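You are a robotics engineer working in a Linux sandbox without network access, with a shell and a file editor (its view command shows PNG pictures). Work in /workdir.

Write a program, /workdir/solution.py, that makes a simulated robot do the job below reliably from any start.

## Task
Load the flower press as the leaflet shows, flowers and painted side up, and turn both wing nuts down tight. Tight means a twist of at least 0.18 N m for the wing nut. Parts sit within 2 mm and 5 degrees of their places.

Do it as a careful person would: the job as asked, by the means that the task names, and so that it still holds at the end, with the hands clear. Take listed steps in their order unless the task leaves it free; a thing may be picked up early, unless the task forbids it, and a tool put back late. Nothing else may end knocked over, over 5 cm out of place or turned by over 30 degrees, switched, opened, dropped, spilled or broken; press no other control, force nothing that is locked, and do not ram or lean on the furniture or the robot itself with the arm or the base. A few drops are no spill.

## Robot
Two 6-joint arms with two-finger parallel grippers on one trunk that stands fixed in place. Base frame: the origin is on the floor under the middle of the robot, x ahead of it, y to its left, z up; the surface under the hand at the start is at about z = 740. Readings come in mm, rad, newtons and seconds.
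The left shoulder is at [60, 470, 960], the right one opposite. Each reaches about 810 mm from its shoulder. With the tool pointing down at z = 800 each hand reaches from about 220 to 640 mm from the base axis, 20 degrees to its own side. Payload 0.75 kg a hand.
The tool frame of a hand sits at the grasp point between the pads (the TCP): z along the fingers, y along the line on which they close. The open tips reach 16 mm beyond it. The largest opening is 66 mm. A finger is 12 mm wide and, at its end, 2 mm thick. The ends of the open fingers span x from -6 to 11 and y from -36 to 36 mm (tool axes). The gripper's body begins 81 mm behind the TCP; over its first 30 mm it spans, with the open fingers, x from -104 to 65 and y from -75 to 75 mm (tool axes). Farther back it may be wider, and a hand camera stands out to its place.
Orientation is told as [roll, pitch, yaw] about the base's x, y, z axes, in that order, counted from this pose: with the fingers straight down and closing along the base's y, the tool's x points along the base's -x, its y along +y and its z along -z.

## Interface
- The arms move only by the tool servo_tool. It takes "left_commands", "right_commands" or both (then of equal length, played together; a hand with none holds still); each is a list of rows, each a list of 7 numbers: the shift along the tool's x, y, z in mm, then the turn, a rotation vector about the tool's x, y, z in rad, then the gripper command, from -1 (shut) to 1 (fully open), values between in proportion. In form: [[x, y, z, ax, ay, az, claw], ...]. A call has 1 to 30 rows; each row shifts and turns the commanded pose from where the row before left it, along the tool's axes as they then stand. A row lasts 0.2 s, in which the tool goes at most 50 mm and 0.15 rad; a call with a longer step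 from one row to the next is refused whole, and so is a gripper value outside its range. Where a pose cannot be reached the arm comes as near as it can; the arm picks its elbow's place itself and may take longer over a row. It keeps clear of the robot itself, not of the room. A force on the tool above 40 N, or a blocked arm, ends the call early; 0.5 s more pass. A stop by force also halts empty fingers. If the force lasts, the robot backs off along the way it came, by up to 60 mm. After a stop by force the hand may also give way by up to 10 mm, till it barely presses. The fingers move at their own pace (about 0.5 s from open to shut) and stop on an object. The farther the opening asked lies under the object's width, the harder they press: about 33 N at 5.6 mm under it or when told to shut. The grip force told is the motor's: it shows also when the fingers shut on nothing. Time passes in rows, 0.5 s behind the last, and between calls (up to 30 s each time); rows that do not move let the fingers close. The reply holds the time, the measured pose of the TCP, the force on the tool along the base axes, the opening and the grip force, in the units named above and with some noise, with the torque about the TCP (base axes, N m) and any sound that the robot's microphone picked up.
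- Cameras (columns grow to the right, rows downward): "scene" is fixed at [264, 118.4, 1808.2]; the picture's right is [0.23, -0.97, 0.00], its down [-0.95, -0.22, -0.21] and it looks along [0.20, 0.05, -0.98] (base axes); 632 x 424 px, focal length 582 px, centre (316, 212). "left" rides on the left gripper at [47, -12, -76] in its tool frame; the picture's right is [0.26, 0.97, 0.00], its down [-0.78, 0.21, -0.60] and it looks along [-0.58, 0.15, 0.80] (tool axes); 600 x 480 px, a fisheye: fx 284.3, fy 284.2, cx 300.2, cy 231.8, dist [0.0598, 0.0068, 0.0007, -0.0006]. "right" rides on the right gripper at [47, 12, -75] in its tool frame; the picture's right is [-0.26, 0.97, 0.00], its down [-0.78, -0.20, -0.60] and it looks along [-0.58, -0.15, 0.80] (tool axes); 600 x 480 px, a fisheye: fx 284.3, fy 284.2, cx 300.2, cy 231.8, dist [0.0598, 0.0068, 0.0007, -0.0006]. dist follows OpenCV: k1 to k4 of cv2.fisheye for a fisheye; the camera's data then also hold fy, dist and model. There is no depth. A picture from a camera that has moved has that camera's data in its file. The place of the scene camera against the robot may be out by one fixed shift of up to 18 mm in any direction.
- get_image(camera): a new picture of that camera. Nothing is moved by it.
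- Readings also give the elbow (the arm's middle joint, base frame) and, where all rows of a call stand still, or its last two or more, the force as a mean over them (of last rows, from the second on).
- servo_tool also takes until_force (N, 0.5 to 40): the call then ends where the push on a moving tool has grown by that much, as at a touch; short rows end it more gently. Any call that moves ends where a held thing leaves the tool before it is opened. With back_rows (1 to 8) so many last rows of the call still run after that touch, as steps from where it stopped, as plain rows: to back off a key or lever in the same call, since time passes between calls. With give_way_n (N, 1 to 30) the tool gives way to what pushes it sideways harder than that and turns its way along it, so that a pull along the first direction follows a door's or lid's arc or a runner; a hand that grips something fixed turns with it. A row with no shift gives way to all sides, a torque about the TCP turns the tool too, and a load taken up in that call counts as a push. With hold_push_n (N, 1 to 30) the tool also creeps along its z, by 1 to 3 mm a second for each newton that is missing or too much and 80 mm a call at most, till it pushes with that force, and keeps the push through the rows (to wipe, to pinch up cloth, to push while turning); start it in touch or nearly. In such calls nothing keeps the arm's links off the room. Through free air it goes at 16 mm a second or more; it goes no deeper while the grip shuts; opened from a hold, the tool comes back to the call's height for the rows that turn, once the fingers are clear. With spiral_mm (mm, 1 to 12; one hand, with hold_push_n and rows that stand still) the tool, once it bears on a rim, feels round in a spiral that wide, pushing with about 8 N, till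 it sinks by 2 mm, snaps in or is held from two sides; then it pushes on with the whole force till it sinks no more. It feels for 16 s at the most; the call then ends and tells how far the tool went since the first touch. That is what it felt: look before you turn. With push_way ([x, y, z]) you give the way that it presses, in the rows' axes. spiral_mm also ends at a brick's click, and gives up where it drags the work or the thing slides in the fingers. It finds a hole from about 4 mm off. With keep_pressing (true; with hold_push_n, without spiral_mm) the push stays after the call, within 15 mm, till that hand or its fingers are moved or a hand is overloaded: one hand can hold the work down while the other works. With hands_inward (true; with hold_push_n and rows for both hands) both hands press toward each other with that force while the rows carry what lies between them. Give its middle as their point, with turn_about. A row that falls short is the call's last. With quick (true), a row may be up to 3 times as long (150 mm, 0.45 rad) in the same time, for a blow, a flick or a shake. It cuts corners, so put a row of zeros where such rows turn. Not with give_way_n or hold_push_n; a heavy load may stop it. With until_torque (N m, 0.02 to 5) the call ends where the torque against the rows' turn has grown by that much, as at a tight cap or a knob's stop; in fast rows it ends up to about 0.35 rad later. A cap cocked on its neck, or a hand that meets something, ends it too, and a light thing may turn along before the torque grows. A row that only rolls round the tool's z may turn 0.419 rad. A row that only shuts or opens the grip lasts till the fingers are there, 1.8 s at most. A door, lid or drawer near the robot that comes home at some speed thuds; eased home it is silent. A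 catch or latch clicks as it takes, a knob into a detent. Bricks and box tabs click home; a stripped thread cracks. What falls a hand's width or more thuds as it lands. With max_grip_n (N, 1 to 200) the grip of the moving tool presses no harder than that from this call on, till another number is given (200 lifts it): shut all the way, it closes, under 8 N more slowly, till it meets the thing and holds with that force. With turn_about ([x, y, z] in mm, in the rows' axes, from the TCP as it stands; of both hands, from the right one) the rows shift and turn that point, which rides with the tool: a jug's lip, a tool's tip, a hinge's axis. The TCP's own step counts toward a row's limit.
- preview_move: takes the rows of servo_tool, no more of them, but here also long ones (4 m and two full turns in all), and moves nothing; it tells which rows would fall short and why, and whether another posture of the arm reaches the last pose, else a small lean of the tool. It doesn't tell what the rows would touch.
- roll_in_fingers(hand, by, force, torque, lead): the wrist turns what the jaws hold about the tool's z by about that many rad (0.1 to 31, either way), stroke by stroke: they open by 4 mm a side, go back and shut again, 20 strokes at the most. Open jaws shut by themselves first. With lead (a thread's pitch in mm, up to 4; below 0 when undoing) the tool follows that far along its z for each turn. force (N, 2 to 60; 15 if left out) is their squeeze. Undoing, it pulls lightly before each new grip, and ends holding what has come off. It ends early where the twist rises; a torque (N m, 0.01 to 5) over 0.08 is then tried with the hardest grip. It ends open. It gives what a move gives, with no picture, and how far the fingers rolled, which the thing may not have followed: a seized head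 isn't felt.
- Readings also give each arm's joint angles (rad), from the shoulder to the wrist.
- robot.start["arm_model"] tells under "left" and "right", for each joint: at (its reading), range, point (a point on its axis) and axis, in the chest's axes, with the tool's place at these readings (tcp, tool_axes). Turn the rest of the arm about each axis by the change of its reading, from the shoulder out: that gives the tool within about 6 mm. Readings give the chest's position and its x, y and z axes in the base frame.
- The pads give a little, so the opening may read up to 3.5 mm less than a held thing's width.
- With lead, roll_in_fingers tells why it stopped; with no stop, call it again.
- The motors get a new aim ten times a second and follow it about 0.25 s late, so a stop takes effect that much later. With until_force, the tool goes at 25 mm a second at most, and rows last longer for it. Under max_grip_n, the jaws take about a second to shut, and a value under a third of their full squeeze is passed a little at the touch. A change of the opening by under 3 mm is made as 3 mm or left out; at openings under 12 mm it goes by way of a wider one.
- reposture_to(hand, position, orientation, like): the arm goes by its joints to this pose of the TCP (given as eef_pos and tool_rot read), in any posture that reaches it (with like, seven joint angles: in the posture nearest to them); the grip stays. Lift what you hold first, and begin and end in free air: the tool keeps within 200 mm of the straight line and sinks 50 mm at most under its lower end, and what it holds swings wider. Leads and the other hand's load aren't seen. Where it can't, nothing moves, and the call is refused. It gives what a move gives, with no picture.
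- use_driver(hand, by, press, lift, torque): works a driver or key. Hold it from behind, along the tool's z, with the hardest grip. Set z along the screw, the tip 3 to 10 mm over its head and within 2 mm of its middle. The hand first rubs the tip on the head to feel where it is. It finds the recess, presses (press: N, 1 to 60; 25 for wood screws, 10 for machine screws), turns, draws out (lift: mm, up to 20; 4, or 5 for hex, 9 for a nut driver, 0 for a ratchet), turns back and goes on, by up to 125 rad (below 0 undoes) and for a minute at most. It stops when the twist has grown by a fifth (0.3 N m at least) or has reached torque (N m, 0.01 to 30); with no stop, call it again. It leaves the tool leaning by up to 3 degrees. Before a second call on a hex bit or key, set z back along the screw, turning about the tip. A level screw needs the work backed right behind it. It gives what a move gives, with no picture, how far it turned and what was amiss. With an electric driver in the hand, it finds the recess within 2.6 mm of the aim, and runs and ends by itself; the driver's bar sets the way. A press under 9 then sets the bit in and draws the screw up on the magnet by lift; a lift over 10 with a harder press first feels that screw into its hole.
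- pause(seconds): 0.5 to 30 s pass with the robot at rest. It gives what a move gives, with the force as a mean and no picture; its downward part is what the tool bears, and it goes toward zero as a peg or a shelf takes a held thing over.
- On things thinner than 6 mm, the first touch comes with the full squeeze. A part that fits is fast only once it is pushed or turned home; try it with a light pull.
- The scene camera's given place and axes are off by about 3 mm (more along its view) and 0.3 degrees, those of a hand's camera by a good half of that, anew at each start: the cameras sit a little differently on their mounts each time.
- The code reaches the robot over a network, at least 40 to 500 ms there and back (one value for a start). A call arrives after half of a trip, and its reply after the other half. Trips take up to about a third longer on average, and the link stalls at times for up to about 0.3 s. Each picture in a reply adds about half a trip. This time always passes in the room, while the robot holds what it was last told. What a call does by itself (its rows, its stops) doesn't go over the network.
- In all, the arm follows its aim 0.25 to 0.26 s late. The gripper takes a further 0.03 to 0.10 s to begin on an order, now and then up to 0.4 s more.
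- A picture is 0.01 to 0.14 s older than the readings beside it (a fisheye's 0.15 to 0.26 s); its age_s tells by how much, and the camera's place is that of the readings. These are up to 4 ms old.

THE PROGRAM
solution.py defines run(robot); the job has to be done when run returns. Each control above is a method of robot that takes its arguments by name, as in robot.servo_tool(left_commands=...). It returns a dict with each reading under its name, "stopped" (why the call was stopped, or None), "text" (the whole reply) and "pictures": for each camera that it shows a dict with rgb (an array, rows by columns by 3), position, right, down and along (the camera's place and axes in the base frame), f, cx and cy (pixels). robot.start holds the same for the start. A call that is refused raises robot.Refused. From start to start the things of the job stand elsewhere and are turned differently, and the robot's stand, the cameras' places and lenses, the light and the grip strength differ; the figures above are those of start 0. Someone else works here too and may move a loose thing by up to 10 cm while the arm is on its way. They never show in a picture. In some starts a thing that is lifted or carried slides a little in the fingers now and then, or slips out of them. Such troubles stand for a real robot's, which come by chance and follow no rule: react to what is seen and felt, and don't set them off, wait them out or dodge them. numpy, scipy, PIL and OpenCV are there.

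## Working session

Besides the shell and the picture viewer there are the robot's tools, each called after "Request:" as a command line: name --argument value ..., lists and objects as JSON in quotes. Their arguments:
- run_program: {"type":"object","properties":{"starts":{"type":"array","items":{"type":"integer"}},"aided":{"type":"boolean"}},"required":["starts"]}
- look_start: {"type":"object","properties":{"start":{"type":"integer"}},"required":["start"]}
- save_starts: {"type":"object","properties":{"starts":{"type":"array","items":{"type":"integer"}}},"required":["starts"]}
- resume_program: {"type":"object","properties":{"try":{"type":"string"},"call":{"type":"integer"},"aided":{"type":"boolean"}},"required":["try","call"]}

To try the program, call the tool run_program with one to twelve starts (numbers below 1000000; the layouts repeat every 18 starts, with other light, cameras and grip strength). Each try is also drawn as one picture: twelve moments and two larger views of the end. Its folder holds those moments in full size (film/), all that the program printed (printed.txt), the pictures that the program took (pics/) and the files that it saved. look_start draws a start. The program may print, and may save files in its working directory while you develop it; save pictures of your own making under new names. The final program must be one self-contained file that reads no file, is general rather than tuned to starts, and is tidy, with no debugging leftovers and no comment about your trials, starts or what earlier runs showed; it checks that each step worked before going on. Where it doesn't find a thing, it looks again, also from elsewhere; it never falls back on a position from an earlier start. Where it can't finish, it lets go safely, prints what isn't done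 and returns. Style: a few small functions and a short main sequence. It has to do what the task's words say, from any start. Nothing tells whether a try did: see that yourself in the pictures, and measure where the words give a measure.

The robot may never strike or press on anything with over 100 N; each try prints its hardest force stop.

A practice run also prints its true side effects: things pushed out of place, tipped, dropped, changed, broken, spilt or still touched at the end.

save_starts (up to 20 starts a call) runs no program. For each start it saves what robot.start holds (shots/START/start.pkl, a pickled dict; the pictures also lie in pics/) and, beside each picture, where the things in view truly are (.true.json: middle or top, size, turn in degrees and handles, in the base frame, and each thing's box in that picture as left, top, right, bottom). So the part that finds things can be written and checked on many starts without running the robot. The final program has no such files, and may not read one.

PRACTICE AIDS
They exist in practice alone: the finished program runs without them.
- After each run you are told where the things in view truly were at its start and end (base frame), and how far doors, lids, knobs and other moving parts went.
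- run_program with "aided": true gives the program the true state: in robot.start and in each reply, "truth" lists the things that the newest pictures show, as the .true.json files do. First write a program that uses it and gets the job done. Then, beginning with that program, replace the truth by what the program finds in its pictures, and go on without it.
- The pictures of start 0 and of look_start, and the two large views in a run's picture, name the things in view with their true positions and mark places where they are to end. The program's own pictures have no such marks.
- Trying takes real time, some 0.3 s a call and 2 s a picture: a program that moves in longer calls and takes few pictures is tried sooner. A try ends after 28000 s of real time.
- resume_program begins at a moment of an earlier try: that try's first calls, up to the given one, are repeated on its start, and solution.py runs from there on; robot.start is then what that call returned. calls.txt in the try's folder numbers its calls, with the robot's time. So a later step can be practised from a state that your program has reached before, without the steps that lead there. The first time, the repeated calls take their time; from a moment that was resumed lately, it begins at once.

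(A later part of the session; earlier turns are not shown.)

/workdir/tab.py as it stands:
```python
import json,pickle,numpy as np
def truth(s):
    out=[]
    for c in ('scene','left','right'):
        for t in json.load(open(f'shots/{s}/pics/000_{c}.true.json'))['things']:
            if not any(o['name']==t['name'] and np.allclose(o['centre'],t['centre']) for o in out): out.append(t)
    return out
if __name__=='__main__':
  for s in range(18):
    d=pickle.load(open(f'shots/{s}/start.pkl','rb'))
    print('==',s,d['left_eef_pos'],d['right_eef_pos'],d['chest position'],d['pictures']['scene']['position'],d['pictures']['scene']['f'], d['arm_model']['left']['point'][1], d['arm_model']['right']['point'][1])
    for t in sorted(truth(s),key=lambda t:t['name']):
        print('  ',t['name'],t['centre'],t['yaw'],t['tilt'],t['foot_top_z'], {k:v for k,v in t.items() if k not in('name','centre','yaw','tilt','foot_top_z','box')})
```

View /workdir/pics/leaf.png

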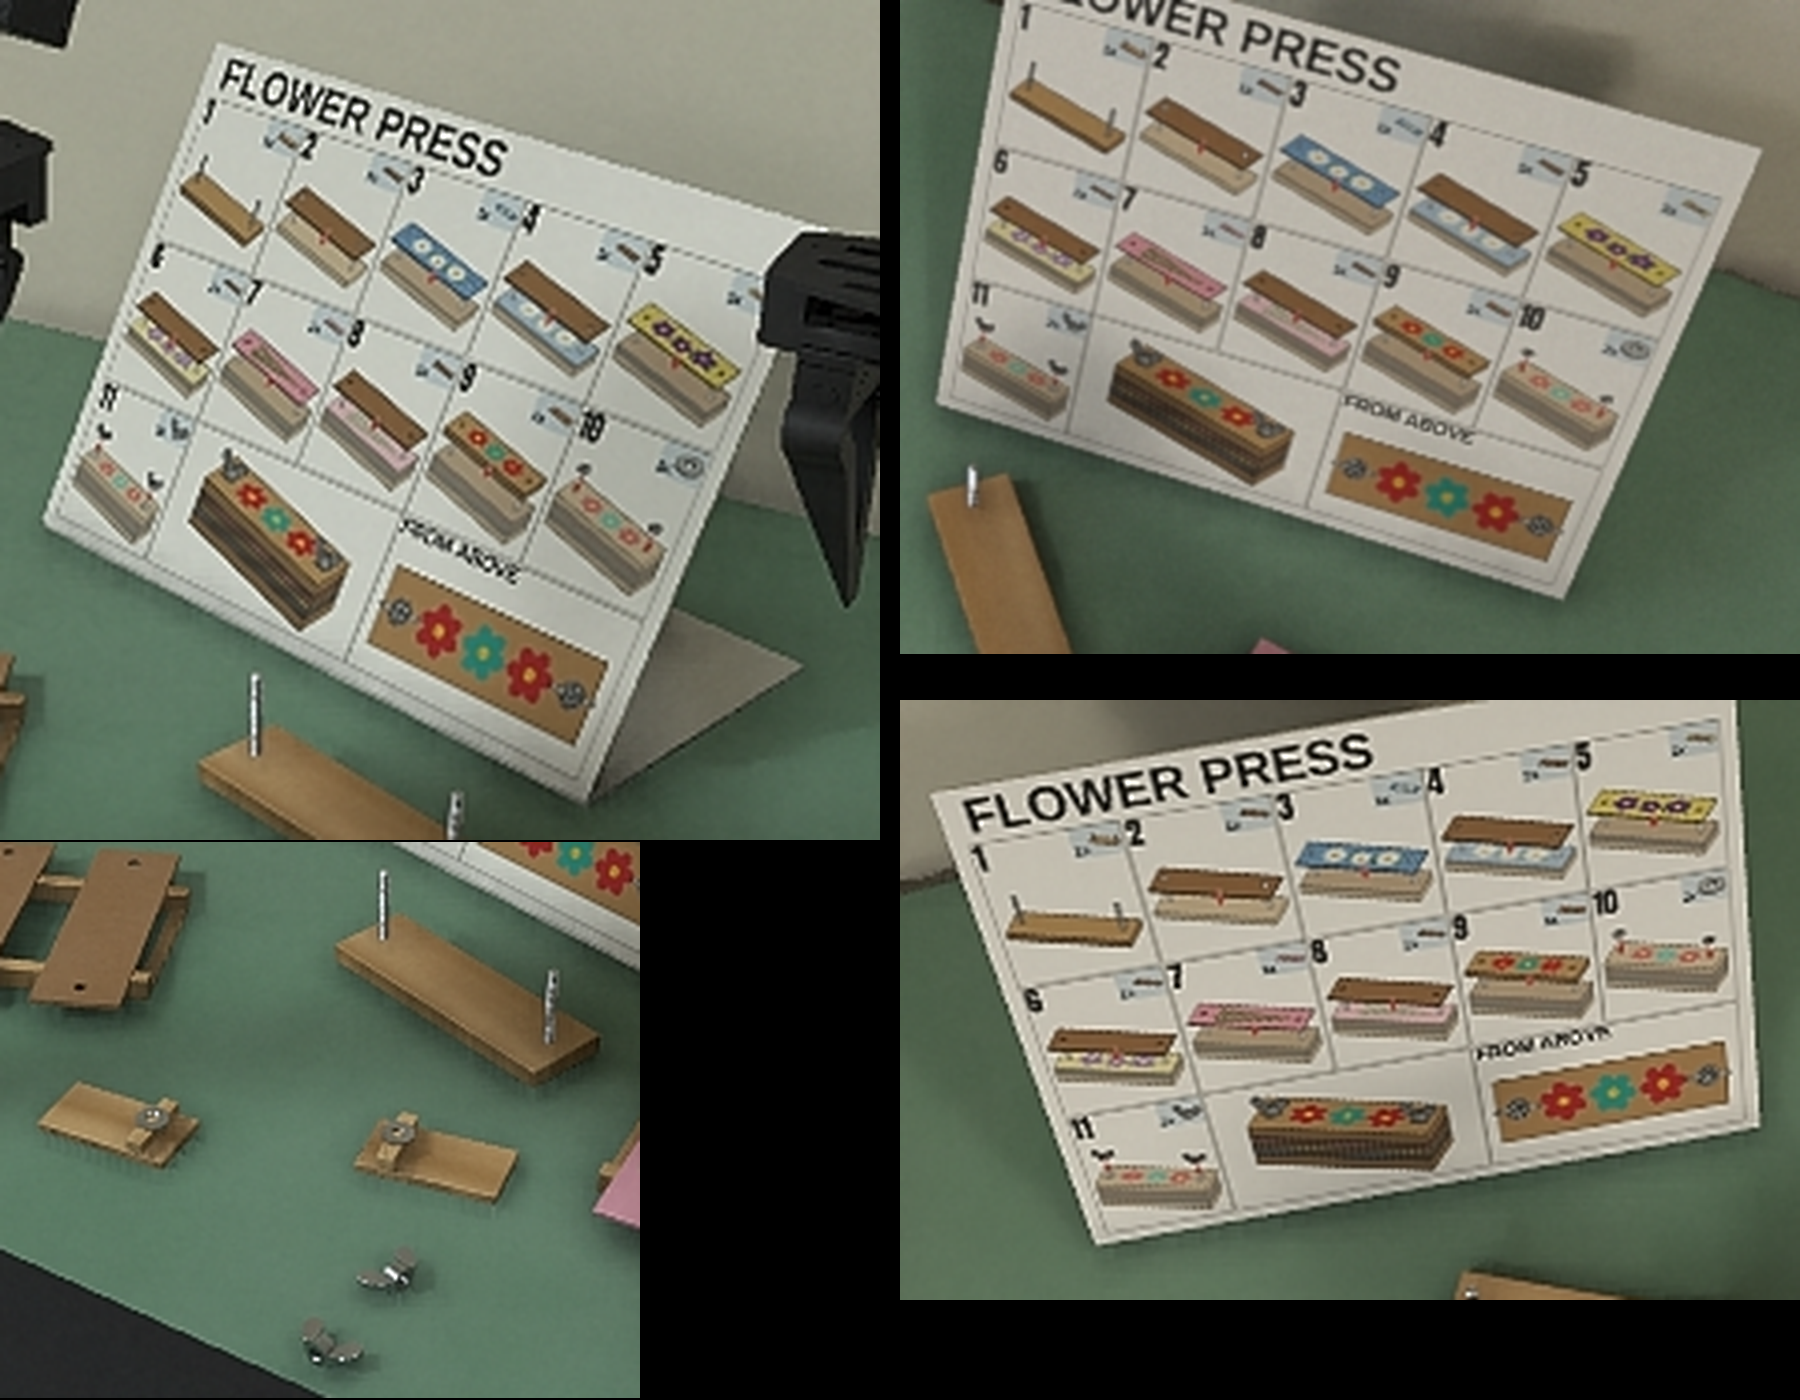

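```bash
cd /workdir
mkdir -p exp && cat > exp/base.py <<'E'
import numpy as np, pickle, os, time
from scipy.spatial.transform import Rotation as Rot
R0=np.diag([-1.,1,-1])
LOG=[]
def rot_of(r,h): return Rot.from_euler('xyz',r[h+'_tool_rot']).as_matrix()@R0
def pos_of(r,h): return np.array(r[h+'_eef_pos'],float)
def ori(yaw=0,pitch=0,roll=0):
    return Rot.from_euler('xyz',[roll,pitch,yaw],degrees=True).as_matrix()@R0
class B:
    def __init__(s,robot):
        s.robot=robot; s.r=robot.start; s.claw={'left':1,'right':1}
        s.cmd={h:(pos_of(s.r,h),rot_of(s.r,h)) for h in('left','right')}
    def rows(s,h,p,R,step=30,ang=0.12,claw=None,hold=2):
        p0,Rc=s.cmd[h]; p=np.array(p,float)
        rv=Rot.from_matrix(Rc.T@R).as_rotvec()
        n=max(1,int(np.ceil(max(np.linalg.norm(p-p0)/step,np.linalg.norm(rv)/ang))))
        if claw is not None: s.claw[h]=claw
        out=[]
        for i in range(n):
            Ri=Rc@Rot.from_rotvec(rv*i/n).as_matrix()
            out.append([*(Ri.T@(p-p0)/n),*(rv/n),s.claw[h]])
        out+=[[0,0,0,0,0,0,s.claw[h]]]*hold
        s.cmd[h]=(p,R)
        return [[float(v) for v in r] for r in out]
    def send(s,h,rows,**k):
        for i in range(0,len(rows),30):
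            s.r=s.robot.servo_tool(**{h+'_commands':rows[i:i+30]},**k)
            if s.r['stopped']: print('STOPPED',s.r['stopped']); break
        return s.r
    def move(s,h,p,R,step=30,ang=0.12,claw=None,hold=2,**k):
        s.send(h,s.rows(h,p,R,step,ang,claw,hold),**k); s.show(h)
    def show(s,h):
        p,R=s.cmd[h]
        print(f"t={s.r['time']} {h} cmd",np.round(p,1),'err',np.round(pos_of(s.r,h)-p,1),np.round(np.degrees(Rot.from_matrix(rot_of(s.r,h)@R.T).as_rotvec()),2),'F',s.r[h+'_contact_force'],'w',s.r[h+'_width'],s.r[h+'_grip_force'])
    def pic(s,c,tag=''):
        r=s.robot.get_image(camera=c); LOG.append((tag,c,r,s.r)); return r
def dump(name='log.pkl'): pickle.dump(LOG,open(name,'wb'))
E
cat > exp/e1.py <<'E'
def run(robot):
    print(os.getcwd(), os.listdir('.'), [a for a in dir(robot) if a[0]!='_'])
    b=B(robot); h='left'
    t=time.time()
    for i in range(3): b.move(h,*b.cmd[h])
    print(b.r['text'], b.r.keys(), b.r['pictures'].keys())
    print('real',time.time()-t)
    b.move(h,[364,105,900],ori(0)); r=b.pic(h,'a'); print(r.keys(), r['text'])
    for i in range(2): b.move(h,*b.cmd[h])
    b.move(h,[364,105,860],ori(-80)); b.pic(h,'base')
    b.move(h,[364,105,830],ori(-80)); b.pic(h,'base')
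    for d in ([1,0,0],[1,0,0],[1,0,0],[1,0,0],[-1,0,0],[-1,0,0],[-1,0,0],[-1,0,0],[0,2,0],[0,2,0],[0,-2,0],[0,-2,0],[0,0,2],[0,0,2],[0,0,-2],[0,0,-2]):
        b.move(h,b.cmd[h][0]+d,b.cmd[h][1]); b.pic(h,'small')
    b.move(h,[400,105,860],ori(0));
    b.move(h,[465,165,830],ori(0)); b.pic(h,'washer')
    b.move(h,[465,165,795],ori(0)); b.pic(h,'washer')
    b.move(h,[465,165,850],ori(0));
    b.move(h,[504,311,850],ori(-14)); b.pic(h,'pad')
    b.move(h,[504,311,800],ori(-14)); b.pic(h,'pad')
    b.move(h,[504,311,900],ori(0));
    b.pic('scene')
    h='right'
    b.move(h,[325,-41,850],ori(0)); b.pic(h,'nut')
    b.move(h,[325,-41,790],ori(0)); b.pic(h,'nut')
    b.move(h,[325,-41,790],ori(60)); b.pic(h,'nut')
    b.move(h,[325,-41,790],ori(120)); b.pic(h,'nut')
    print('real',time.time()-t)
    dump()
E
cat exp/base.py exp/e1.py > solution.py
```

```text
(no output)
```

Request:
run_program --starts '[7]' --aided true

```text
start 7: the program ran to its end; ended at 57 s after 63 calls; force stops 0; side effects: none; picture: runs/003_start7/film.png
truly, at the start (base frame, mm): press base middle [364.0, 105.0, 771.0], turned 100.0 degrees; cardboard pad middle [504.0, 311.0, 756.0], turned -14.0 degrees; daisy blotter middle [560.0, -131.0, 755.0], turned 3.0 degrees; cardboard pad middle [567.0, -216.0, 756.0], turned 2.0 degrees; violet blotter middle [573.0, 556.0, 755.0], turned -14.0 degrees; cardboard pad middle [527.0, 393.0, 756.0], turned -15.0 degrees; fern blotter middle [553.0, -46.0, 755.0], turned 4.0 degrees; cardboard pad middle [550.0, 474.0, 756.0], turned -17.0 degrees; painted board middle [639.0, -344.0, 758.0], turned 157.0 degrees; washer middle [586.0, 172.0, 755.0], turned -73.0 degrees; washer middle [465.0, 165.0, 755.0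], turned -70.0 degrees; wing nut middle [640.0, 124.0, 747.0], turned -178.0 degrees; wing nut middle [325.0, -41.0, 747.0], turned -149.0 degrees; washer rest middle [473.0, 144.0, 747.0], turned -70.0 degrees; washer rest middle [580.0, 193.0, 747.0], turned -73.0 degrees; drying rest middle [538.0, 433.0, 747.0], turned -106.0 degrees
truly, at the end (base frame, mm): press base middle [364.0, 105.0, 771.0], turned 100.0 degrees; cardboard pad middle [504.0, 311.0, 756.0], turned -14.0 degrees; daisy blotter middle [560.0, -131.0, 755.0], turned 3.0 degrees; cardboard pad middle [567.0, -216.0, 756.0], turned 2.0 degrees; violet blotter middle [573.0, 556.0, 755.0], turned -14.0 degrees; cardboard pad middle [527.0, 393.0, 756.0], turned -15.0 degrees; fern blotter middle [553.0, -46.0, 755.0], turned 4.0 degrees; cardboard pad middle [550.0, 474.0, 756.0], turned -17.0 degrees; painted board middle [639.0, -344.0, 758.0], turned 157.0 degrees; washer middle [586.0, 172.0, 755.0], turned -73.0 degrees; washer middle [465.0, 165.0, 755.0], turned -70.0 degrees; wing nut middle [640.0, 124.0, 747.0], turned -178.0 degrees; wing nut middle [325.0, -41.0, 747.0], turned -149.0 degrees; drying rest middle [538.0, 433.0, 747.0], turned -106.0 degrees; washer rest middle [580.0, 193.0, 747.0], turned -73.0 degrees; washer rest middle [473.0, 144.0, 747.0], turned -70.0 degrees
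.] err [ 0.3 -0.8  3.9] [-0.23 -0.33 -0.1 ] F [-11.4, 12.7, 0.0] w 65.9 0.1
t=18.9 left cmd [367. 105. 830.] err [ 1.5 -0.9  4. ] [-0.23 -0.33  0.02] F [-6.1, 6.8, -1.2] w 65.9 0.0
t=20.2 left cmd [366. 105. 830.] err [ 2.6 -0.8  3.9] [-0.23 -0.33  0.02] F [-1.4, 2.5, 0.7] w 65.9 0.0
t=21.5 left cmd [365. 105. 830.] err [ 3.4 -0.6  3.7] [-0.25 -0.22  0.02] F [3.7, -4.8, 3.2] w 65.9 0.1
t=22.8 left cmd [364. 105. 830.] err [2.7 0.  2.4] [-0.09 -0.13 -0.1 ] F [3.5, -3.8, 1.8] w 65.9 0.1
t=24.1 left cmd [364. 107. 830.] err [ 1.3 -0.1 -0.2] [ 0.17  0.03 -0.1 ] F [6.6, -8.1, 2.2] w 65.9 0.1
t=25.4 left cmd [364. 109. 830.] err [ 0.  -0.6 -2.1] [ 0.26  0.16 -0.1 ] F [7.2, -8.5, 0.1] w 65.9 0.0
t=26.7 left cmd [364. 107. 830.] err [-0.1  1.5 -2.1] [ 0.26  0.16 -0.1 ] F [1.5, -2.5, -2.0] w 65.9 0.1
t=28.0 left cmd [364. 105. 830.] err [ 0.   3.3 -1.9] [ 0.26  0.16 -0.1 ] F [-6.8, 8.4, -1.8] w 65.9 0.1
t=29.3 left cmd [364. 105. 832.] err [-0.1  3.2 -3.2] [ 0.37  0.24 -0.1 ] F [-7.3, 9.0, -1.4] w 65.9 0.1
t=30.5 left cmd [364. 105. 834.] err [-0.3  3.4 -4.8] [ 0.51  0.38 -0.1 ] F [-6.8, 7.5, -3.3] w 65.9 0.0
t=31.8 left cmd [364. 105. 832.] err [-0.1  3.1 -2.5] [ 0.48  0.26 -0.1 ] F [-3.3, 3.8, -1.3] w 65.9 0.1
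t=33.1 left cmd [364. 105. 830.] err [ 0.4  3.  -0.1] [ 0.36  0.3  -0.1 ] F [-7.2, 9.2, 0.1] w 65.9 0.1
t=36.6 left cmd [400. 105. 860.] err [-0.9 -0.3  4.1] [-0.29 -0.4  -0.29] F [-14.1, 13.8, -1.2] w 65.9 0.1
t=38.4 left cmd [465. 165. 830.] err [-2.4 -1.   1.6] [ 0.   -0.11  0.06] F [-14.0, 9.2, 1.5] w 65.9 0.0
t=39.8 left cmd [465. 165. 795.] err [ 2.7 -3.4  8.1] [-0.57 -0.8   0.11] F [3.6, -3.6, 4.8] w 65.9 0.1
t=41.3 left cmd [465. 165. 850.] err [ -4.4   2.1 -16.5] [1.2  1.49 0.1 ] F [-2.5, 1.6, -8.1] w 65.9 0.0
t=43.5 left cmd [504. 311. 850.] err [ -0.4  -2.6 -11.2] [0.19 1.49 0.31] F [17.1, -6.2, -3.6] w 65.9 0.1
t=45.0 left cmd [504. 311. 800.] err [ 1.8 -3.1  9.1] [-0.55 -0.57  0.3 ] F [3.4, -1.8, 5.4] w 65.9 0.2
t=46.9 left cmd [504. 311. 900.] err [ -6.1   1.6 -13.6] [ 0.12  2.12 -0.4 ] F [-2.2, 0.4, -7.9] w 65.9 0.1
t=49.8 right cmd [325. -41. 850.] err [ 0.1 -2.7  3.7] [-0.11  0.11 -0.11] F [-9.1, -14.3, 1.1] w 65.9 0.0
t=51.2 right cmd [325. -41. 790.] err [2.8 1.1 7.5] [ 0.57 -0.29 -0.11] F [1.8, 3.8, 4.2] w 65.9 0.2
t=54.1 right cmd [325. -41. 790.] err [0.1 1.5 2.7] [ 0.2  -0.11 -0.01] F [0.5, 1.5, 3.8] w 65.9 0.1
t=57.0 right cmd [325. -41. 790.] err [0.9 1.6 2.3] [ 0.35 -0.26 -0.42] F [1.3, 1.7, 3.0] w 65.9 0.1
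real 58.833996057510376
```

```bash
cd /workdir && ls runs/003_start7 runs/003_start7/pics | head -70; head -50 runs/003_start7/printed.txt | cut -c1-900; head -12 runs/003_start7/calls.txt | cut -c1-200
```

```text
runs/003_start7:
calls.txt
film
film.png
log.pkl
pics
printed.txt
solution.py

runs/003_start7/pics:
000_left.json
000_left.png
000_right.json
000_right.png
000_scene.json
000_scene.png
006_left.json
006_left.png
011_left.json
011_left.png
013_left.json
013_left.png
015_left.json
015_left.png
017_left.json
017_left.png
020_left.json
020_left.png
022_left.json
022_left.png
024_left.json
024_left.png
026_left.json
026_left.png
029_left.json
029_left.png
031_left.json
031_left.png
033_left.json
033_left.png
035_left.json
035_left.png
038_left.json
038_left.png
040_left.json
040_left.png
042_left.json
042_left.png
044_left.json
044_left.png
047_left.json
047_left.png
049_left.json
049_left.png
053_left.json
053_left.png
055_left.json
055_left.png
059_left.json
059_left.png
061_left.json
061_left.png
063_scene.json
063_scene.png
065_right.json
065_right.png
067_right.json
067_right.png
070_right.json
070_right.png
/workdir/runs/003_start7 ['.link', 'solution.py', 'printed.txt', 'pics'] ['Refused', 'start']
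t=1.2 left cmd [380.  174.4 981.7] err [-0.3  0.4  0.1] [ 0.11  0.11 -0.  ] F [-4.1, 2.9, -2.1] w 65.9 0.1
t=2.4 left cmd [380.  174.4 981.7] err [-0.3  0.4  0.3] [ 0.11  0.11 -0.  ] F [-3.8, 2.5, -2.5] w 65.9 0.1
t=3.5 left cmd [380.  174.4 981.7] err [-0.2  0.3  0.4] [0.   0.11 0.  ] F [-3.1, 3.0, -2.7] w 65.9 0.1
time: 3.5
left_eef_pos: [379.8, 174.7, 982.1]
left_tool_rot: [0.01, 0.011, -0.002]
left_contact_force: [-3.1, 3.0, -2.7]
left_mean force: [-3.14, 2.87, -2.14]
left_torque: [-0.11, -0.24, -0.04]
left_width: 65.9
left_grip_force: 0.1
left_joint angles: [0.745, 0.29, 0.0, 1.445, 0.0, 1.424, 0.744]
left_elbow: [164.8, 373.1, 1231.1]
right_eef_pos: [263.7, -120.1, 1081.2]
right_tool_rot: [-0.009, 0.005, 0.002]
right_contact_force: [-0.5, -2.1, -1.1]
right_mean force: [-0.63, -0.91, -1.56]
right_torque: [0.15, -0.13, 0.0]
right_width: 65.9
right_grip_force: 0.0
right_joint angles: [1.044, 0.169, 0.0, 1.285, 0.002, 1.7, 1.04]
right_elbow: [115.1, -375.9, 1246.1]
left joints allow a turn about the tool's z of: [3.665, -2.269]
chest position: [-0.1, 0.0, 960.0]
chest axes: [[1.0, 0.0, 0.0], [0.0, 1.0, 0.0], [0.0, 0.0, 1.0]] dict_keys(['stopped', 'text', 'time', 'left_eef_pos', 'left_tool_rot', 'left_contact_force', 'left_mean force', 'left_torque', 'left_width', 'left_grip_force', 'left_joint angles', 'left_elbow', 'right_eef_pos', 'right_tool_rot', 'right_contact_force', 'right_mean force', 'right_torque', 'right_width', 'right_grip_force', 'right_joint angles', 'right_elbow', "left joints allow a turn about the tool's z of", 'chest position', 'chest axes', 'truth', 'pictures']) dict_keys([])
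real 2.1174139976501465
t=5.3 left cmd [364. 105. 900.] err [-0.8  2.6  2.3] [0.17 0.11 0.06] F [-10.4, 12.2, 0.1] w 65.9 0.2
dict_keys(['stopped', 'text', 'taken', 'truth', 'pictures']) taken
t=6.6 left cmd [364. 105. 900.] err [-0.6  2.2  2.4] [0.17 0.11 0.06] F [-8.7, 12.1, -0.5] w 65.9 0.1
t=7.8 left cmd [364. 105. 900.] err [-0.5  1.9  2.2] [ 0.11  0.11 -0.  ] F [-6.0, 8.2, 0.7] w 65.9 0.1
t=11.2 left cmd [364. 105. 860.] err [ 3.5 -2.7  7.1] [-0.59 -0.63  0.08] F [2.6, -3.6, 5.4] w 65.9 0.1
t=12.4 left cmd [364. 105. 830.] err [ 3.  -2.6  8.3] [-0.7  -0.65  0.08] F [2.9, -3.8, 5.2] w 65.9 0.2
t=13.7 left cmd [365. 105. 830.] err [ 1.8 -2.3  7.9] [-0.6  -0.57  0.02] F [0.6, -0.2, 4.2] w 65.9 0.1
t=15.0 left cmd [366. 105. 830.] err [ 1.2 -1.1  5.1] [-0.35 -0.35 -0.1 ] F [-3.9, 3.2, 1.7] w 65.9 0.1
t=16.3 left cmd [367. 105. 830.] err [ 0.4 -1.1  5. ] [-0.35 -0.35  0.02] F [-7.6, 8.4, 1.5] w 65.9 0.0
t=17.6 left cmd [368. 105. 830.] err [ 0.3 -0.8  3.9] [-0.23 -0.33 -0.1 ] F [-11.4, 12.7, 0.0] w 65.9 0.1
t=18.9 left cmd [367. 105. 830.] err [ 1.5 -0.9  4. ] [-0.23 -0.33  0.02] F [-6.1, 6.8, -1.2] w 65.9 0.0
t=20.2 left cmd [366. 105. 830.] err [ 2.6 -0.8  3.9] [-0.23 -0.33  0.02] F [-1.4, 2.5, 0.7] w 65.9 0.0
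t=21.5 left cmd [365. 105. 830.] err [ 3.4 -0.6  3.7] [-0.25 -0.22  0.02] F [3.7, -4.8, 3.2] w 65.9 0.1
t=22.8 left cmd [364. 105. 830.] err [2.7 0.  2.4] [-0.09 -0.13 -0.1 ] F [3.5, -3.8, 1.8] w 65.9 0.1
t=24.1 left cmd [364. 107. 830.] err [ 1.3 -0.1 -0.2] [ 0.17  0.03 -0.1 ] F [6.6, -8.1, 2.2] w 65.9 0.1
t=25.4 left cmd [364. 109. 830.] err [ 0.  -0.6 -2.1] [ 0.26  0.16 -0.1 ] F [7.2, -8.5, 0.1] w 65.9 0.0
t=26.7 left cmd [364. 107. 830.] err [-0.1  1.5 -2.1] [ 0.26  0.16 -0.1 ] F [1.5, -2.5, -2.0] w 65.9 0.1
t=28.0 left cmd [364. 105. 830.] err [ 0.   3.3 -1.9] [ 0.26  0.16 -0.1 ] F [-6.8, 8.4, -1.8] w 65.9 0.1
t=29.3 left cmd [364. 105. 832.] err [-0.1  3.2 -3.2] [ 0.37  0.24 -0.1 ] F [-7.3, 9.0, -1.4] w 65.9 0.1
t=30.5 left cmd [364. 105. 834.] err [-0.3  3.4 -4.8] [ 0.51  0.38 -0.1 ] F [-6.8, 7.5, -3.3] w 65.9 0.0
t=31.8 left cmd [364. 105. 832.] err [-0.1  3.1 -2.5] [ 0.48  0.26 -0.1 ] F [-3.3, 3.8, -1.3] w 65.9 0.1
t=33.1 left cmd [364. 105. 830.] err [ 0.4  3.  -0.1] [ 0.36  0.3  -0.1 ] F [-7.2, 9.2, 0.1] w 65.9 0.1
t=36.6 left cmd [400. 105. 860.] err [-0.9 -0.3  4.1] [-0.29 -0.4  -0.29] F [-14.1, 13.8, -1.2] w 65.9 0.1
1 1.2 s servo_tool
2 2.4 s servo_tool
3 3.5 s servo_tool
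4 5.3 s servo_tool
5 5.4 s get_image
6 6.6 s servo_tool
7 7.8 s servo_tool
8 11.2 s servo_tool
9 11.2 s get_image
10 12.4 s servo_tool
11 12.5 s get_image
12 13.7 s servo_tool
```

```bash
cd /workdir && cat > mont.py <<'E'
import sys
from PIL import Image, ImageDraw
def mont(files,out,cols=3,scale=1.0,crop=None):
    ims=[Image.open(f).convert('RGB') for f in files]
    if crop: ims=[i.crop(crop) for i in ims]
    ims=[i.resize((int(i.width*scale),int(i.height*scale)),Image.LANCZOS) for i in ims]
    w=max(i.width for i in ims);h=max(i.height for i in ims)
    W=Image.new('RGB',(w*min(cols,len(ims)),h*((len(ims)+cols-1)//cols)))
    for k,i in enumerate(ims):
        ImageDraw.Draw(i).text((4,4),files[k].split('/')[-1],fill=(255,255,0))
        W.paste(i,(w*(k%cols),h*(k//cols)))
    W.save(out)
if __name__=='__main__':
    mont(sys.argv[4:],sys.argv[1],int(sys.argv[2]),float(sys.argv[3]))
E
P=runs/003_start7/pics; ls $P | tail -8; python3 mont.py pics/m.png 3 1 $P/011_left.png $P/013_left.png $P/055_left.png $P/061_left.png $P/067_right.png $P/070_right.png
```

```text
065_right.json
065_right.png
067_right.json
067_right.png
070_right.json
070_right.png
072_right.json
072_right.png
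```

View /workdir/pics/m.png

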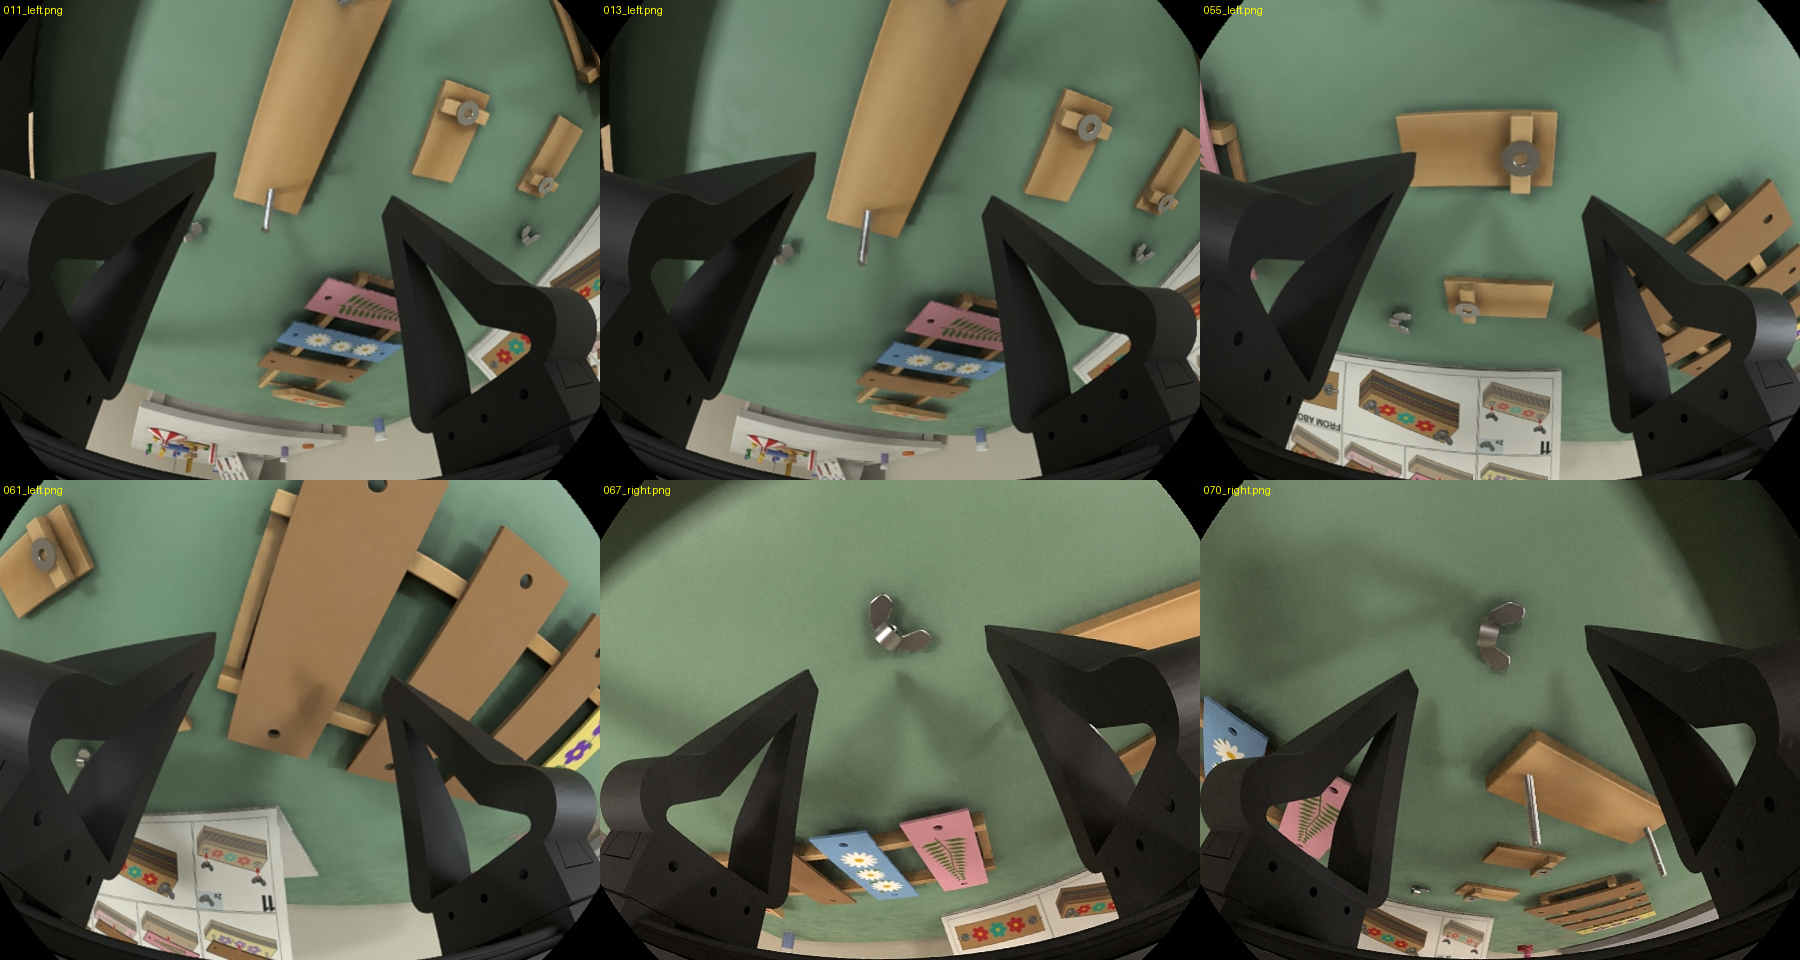

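```bash
cd /workdir && python3 -c "
from PIL import Image
P='runs/003_start7/pics/'
L=[('067_right',(255,100,345,190)),('070_right',(260,110,350,200)),('072_right',(250,90,370,210)),('055_left',(270,105,370,205)),('070_right',(290,280,380,370)),('013_left',(220,190,310,280))]
W=Image.new('RGB',(1620,1080))
for k,(f,c) in enumerate(L): W.paste(Image.open(P+f+'.png').crop(c).resize((540,540),Image.BICUBIC),(540*(k%3),540*(k//3)))
W.save('pics/m.png')"
```

```text
(no output)
```

View /workdir/pics/m.png

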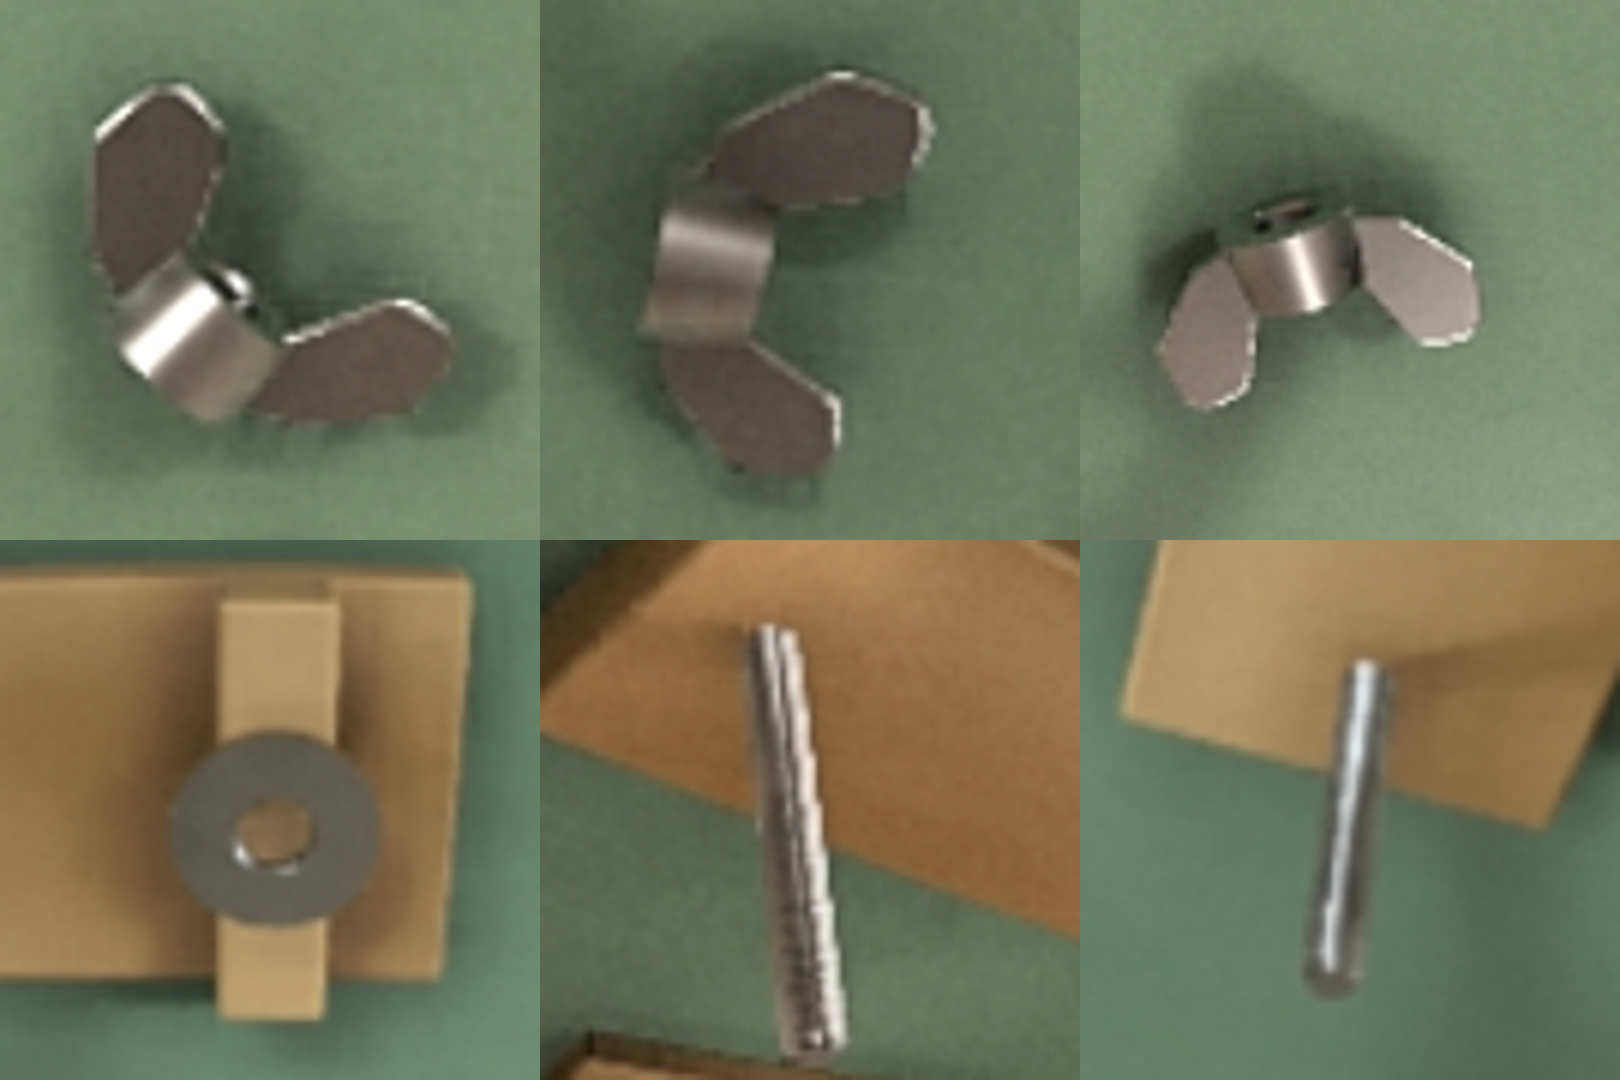

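```bash
cd /workdir && cat > a1.py <<'E'
import pickle,numpy as np
from scipy.spatial.transform import Rotation as Rot
np.set_printoptions(precision=2,suppress=True,linewidth=200)
R0=np.diag([-1.,1,-1])
st=pickle.load(open('shots/7/start.pkl','rb'))
L=pickle.load(open('runs/003_start7/log.pkl','rb'))
def fk(m,q):
    R=np.eye(3);t=np.zeros(3)
    for j in range(7):
        if j==2: continue
        a=np.array(m['axis'][j]);a=a/np.linalg.norm(a);p=np.array(m['point'][j])
        Rj=Rot.from_rotvec(a*(q[j]-m['at'][j])).as_matrix()
        t=t+R@(p-Rj@p);R=R@Rj
    return R@np.array(m['tcp'])+t+[0,0,960], R@np.array(m['tool_axes']).T
for s in (0,7,16):
  d=pickle.load(open(f'shots/{s}/start.pkl','rb'))
  for h in('left','right'):
    m=d['arm_model'][h];P=np.array(m['point']+[m['tcp']])
    print(np.linalg.norm(np.diff(P,axis=0),axis=1), *fk(m,np.zeros(7))[0:1], fk(m,np.zeros(7))[1].ravel())
    pic=d['pictures'][h];R=Rot.from_euler('xyz',d[h+'_tool_rot']).as_matrix()@R0
    print('  cam',R.T@(pic['position']-d[h+'_eef_pos']),(R.T@np.c_[pic['right'],pic['down'],pic['along']]).T.ravel()*100,pic['f'],pic['fy'],pic['cx'],pic['cy'],pic['dist']*1000)
for tag,c,r,pr in L:
    if c=='scene':continue
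    p,R=fk(st['arm_model'][c],pr[c+'_joint angles'])
    Rr=Rot.from_euler('xyz',pr[c+'_tool_rot']).as_matrix()@R0
    pic=r['pictures'][c]
    print(tag,p-pr[c+'_eef_pos'],np.degrees(Rot.from_matrix(R@Rr.T).as_rotvec()),Rr.T@(pic['position']-pr[c+'_eef_pos']),pr[c+'_joint angles'],pr['chest position'])
print(L[0][2]['text'],L[0][2]['taken'],L[0][2]['truth'][:2])
E
python3 a1.py
```

```text
[ 48.     0.   305.88 199.93 100.03 104.81  95.01] [ 119.41  469.96 1759.81] [ 1.  0. -0. -0.  1. -0.  0.  0.  1.]
  cam [ 47.7  -13.74 -75.81] [ 25.77  96.62  -0.06 -77.41  20.61 -59.86 -57.82  15.47  80.12] 284.3 284.2 300.2 231.8 [59.8  6.8  0.7 -0.6]
[ 48.1    0.   305.85 199.99  99.99 104.71  95.01] [ 119.4  -469.93 1759.7 ] [ 1. -0. -0.  0.  1.  0.  0. -0.  1.]
  cam [ 47.68  12.47 -75.6 ] [-25.47  96.7   -0.14 -77.52 -20.52 -59.77 -57.82 -15.11  80.18] 284.3 284.2 300.2 231.8 [59.8  6.8  0.7 -0.6]
[ 48.     0.   305.84 199.99 100.07 104.71  95.01] [ 119.53  470.03 1759.76] [ 1.  0. -0. -0.  1. -0.  0.  0.  1.]
  cam [ 45.96 -13.83 -76.13] [ 25.78  96.62  -0.18 -77.53  20.58 -59.69 -57.64  15.53  80.22] 284.3 284.2 300.2 231.8 [59.8  6.8  0.7 -0.6]
[ 48.1    0.   305.83 199.99  99.99 104.81  95.01] [ 119.34 -469.96 1759.77] [ 1. -0. -0.  0.  1.  0.  0. -0.  1.]
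  cam [ 47.46  11.81 -75.97] [-25.46  96.7   -0.15 -77.63 -20.53 -59.61 -57.67 -15.05  80.29] 284.3 284.2 300.2 231.8 [59.8  6.8  0.7 -0.6]
[ 48.1    0.   305.88 199.96 100.   104.71  95.01] [ 119.43  470.04 1759.7 ] [ 1.  0. -0. -0.  1.  0.  0. -0.  1.]
  cam [ 46.77 -11.41 -75.7 ] [ 25.59  96.67  -0.01 -77.61  20.54 -59.64 -57.65  15.28  80.28] 284.3 284.2 300.2 231.8 [59.8  6.8  0.7 -0.6]
[ 48.     0.   305.85 199.96 100.03 104.71  95.01] [ 119.4  -470.03 1759.71] [ 1. -0. -0.  0.  1. -0.  0.  0.  1.]
  cam [ 46.46  12.47 -75.93] [-25.47  96.7    0.03 -77.59 -20.42 -59.69 -57.71 -15.22  80.24] 284.3 284.2 300.2 231.8 [59.8  6.8  0.7 -0.6]
a [ 0.15  0.01 -0.65] [ 0.07  0.04 -0.01] [ 46.16 -13.73 -75.45] [0.874, 0.475, 0.0, 1.429, 0.0, 1.243, 0.874] [-0.1, 0.0, 960.0]
base [-0.09 -0.5   0.1 ] [-0.12 -0.07  0.05] [ 46.25 -12.07 -75.87] [0.876, 0.527, 0.0, 1.464, -0.002, 1.134, -0.518] [-0.1, 0.0, 960.0]
base [0.82 0.38 0.02] [-0.01 -0.04  0.16] [ 46.03 -11.67 -75.66] [0.874, 0.569, 0.0, 1.497, -0.002, 1.059, -0.518] [-0.1, 0.0, 960.0]
small [1.02 0.08 0.42] [-0.11 -0.12 -0.01] [ 46.14 -11.6  -75.55] [0.874, 0.569, 0.0, 1.497, -0.002, 1.059, -0.522] [-0.1, 0.0, 960.0]
small [ 0.43 -0.15 -0.13] [-0.05 -0.08  0.05] [ 46.17 -11.87 -75.69] [0.873, 0.576, 0.0, 1.497, -0.002, 1.059, -0.524] [-0.1, 0.0, 960.0]
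small [ 0.23 -0.15 -0.03] [-0.05 -0.08 -0.07] [ 46.12 -11.9  -75.79] [0.873, 0.576, 0.0, 1.497, -0.002, 1.059, -0.524] [-0.1, 0.0, 960.0]
small [ 0.23 -0.03  0.43] [-0.08 -0.03  0.11] [ 46.01 -11.83 -75.69] [0.871, 0.579, 0.0, 1.494, -0.002, 1.061, -0.525] [-0.1, 0.0, 960.0]
small [0.03 0.07 0.33] [-0.08 -0.03 -0.01] [ 46.14 -11.72 -75.59] [0.871, 0.579, 0.0, 1.494, -0.002, 1.061, -0.525] [-0.1, 0.0, 960.0]
small [-0.23  0.17 -0.53] [ 0.01  0.04 -0.01] [ 46.05 -11.83 -75.69] [0.871, 0.581, 0.0, 1.494, -0.002, 1.061, -0.525] [-0.1, 0.0, 960.0]
small [-0.03 -0.03 -0.33] [ 0.03 -0.07 -0.01] [ 45.96 -12.   -75.57] [0.871, 0.581, 0.0, 1.494, -0.002, 1.061, -0.525] [-0.1, 0.0, 960.0]
small [ 0.08 -0.23 -0.34] [ 0.   -0.05 -0.01] [ 45.91 -11.91 -75.52] [0.873, 0.581, 0.0, 1.499, -0.002, 1.059, -0.525] [-0.1, 0.0, 960.0]
small [-0.14 -0.2  -0.09] [ 0.    0.01 -0.01] [ 46.04 -11.8  -75.96] [0.873, 0.581, 0.0, 1.508, -0.002, 1.056, -0.525] [-0.1, 0.0, 960.0]
small [-0.18 -0.1   0.42] [ 0.04 -0.01 -0.01] [ 45.55 -11.76 -75.85] [0.873, 0.579, 0.0, 1.517, -0.002, 1.052, -0.525] [-0.1, 0.0, 960.0]
small [-0.08 -0.2   0.42] [ 0.04 -0.01 -0.01] [ 45.53 -11.66 -75.85] [0.873, 0.579, 0.0, 1.517, -0.002, 1.052, -0.525] [-0.1, 0.0, 960.0]
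small [-0.18 -0.    0.22] [ 0.04 -0.01 -0.01] [ 45.53 -11.66 -75.85] [0.873, 0.579, 0.0, 1.517, -0.002, 1.052, -0.525] [-0.1, 0.0, 960.0]
small [ 0.31 -0.36  0.56] [-0.06 -0.08 -0.01] [ 45.96 -11.58 -75.55] [0.873, 0.579, 0.0, 1.513, -0.002, 1.056, -0.525] [-0.1, 0.0, 960.0]
small [ 0.31 -0.33  0.68] [-0.08 -0.12 -0.01] [ 46.01 -11.87 -75.69] [0.873, 0.579, 0.0, 1.511, -0.002, 1.061, -0.525] [-0.1, 0.0, 960.0]
small [ 0.34 -0.3   0.64] [-0.09 -0.03 -0.01] [ 45.95 -11.82 -75.75] [0.873, 0.579, 0.0, 1.51, -0.002, 1.061, -0.525] [-0.1, 0.0, 960.0]
small [-0.16 -0.2   0.24] [ 0.03 -0.07 -0.01] [ 45.55 -12.24 -75.63] [0.873, 0.579, 0.0, 1.51, -0.002, 1.061, -0.525] [-0.1, 0.0, 960.0]
washer [ 0.02 -0.61  0.11] [-0.09 -0.05 -0.01] [ 46.46 -13.65 -75.79] [0.651, 0.672, 0.0, 1.333, 0.0, 1.134, 0.651] [-0.1, 0.0, 960.0]
washer [ 0.01 -0.16  0.42] [-0.07 -0.09 -0.06] [ 46.27 -13.46 -75.62] [0.648, 0.724, 0.0, 1.34, 0.0, 1.059, 0.648] [-0.1, 0.0, 960.0]
pad [-0.21  0.    0.25] [-0.02  0.01  0.06] [ 46.08 -13.13 -75.69] [0.347, 0.572, 0.0, 1.489, 0.007, 1.107, 0.105] [-0.1, 0.0, 960.0]
pad [0.42 0.08 0.38] [-0.06 -0.14  0.04] [ 45.98 -13.39 -75.47] [0.346, 0.607, 0.0, 1.539, 0.007, 0.981, 0.103] [-0.1, 0.0, 960.0]
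nut [0.09 0.44 0.59] [ 0.1  -0.03  0.14] [ 47.38  11.75 -75.73] [1.014, 0.63, 0.0, 1.328, 0.002, 1.185, 1.012] [-0.1, 0.0, 960.0]
nut [-0.27  0.36 -0.01] [ 0.09 -0.06  0.13] [ 47.54  11.86 -76.02] [1.014, 0.724, 0.0, 1.363, 0.002, 1.042, 1.012] [-0.1, 0.0, 960.0]
nut [-0.11 -0.21 -0.25] [-0.03  0.13  0.01] [ 47.78  12.07 -75.99] [1.018, 0.735, 0.0, 1.361, 0.002, 1.044, -0.031] [-0.1, 0.0, 960.0]
nut [0.26 0.36 0.15] [ 0.01 -0.03 -0.04] [ 47.55  13.13 -75.94] [1.018, 0.735, 0.0, 1.361, -0.002, 1.038, -1.068] [-0.1, 0.0, 960.0]
taken  [{'name': 'press base', 'centre': [364.0, 105.0, 771.0], 'size': [170.0, 54.0, 62.0], 'yaw': 100.0, 'tilt': 0, 'foot_top_z': [740.0, 802.0]}, {'name': 'cardboard pad', 'centre': [504.0, 311.0, 756.0], 'size': [170.0, 54.0, 4.0], 'yaw': -14.0, 'tilt': 0, 'foot_top_z': [754.0, 758.0]}]
```

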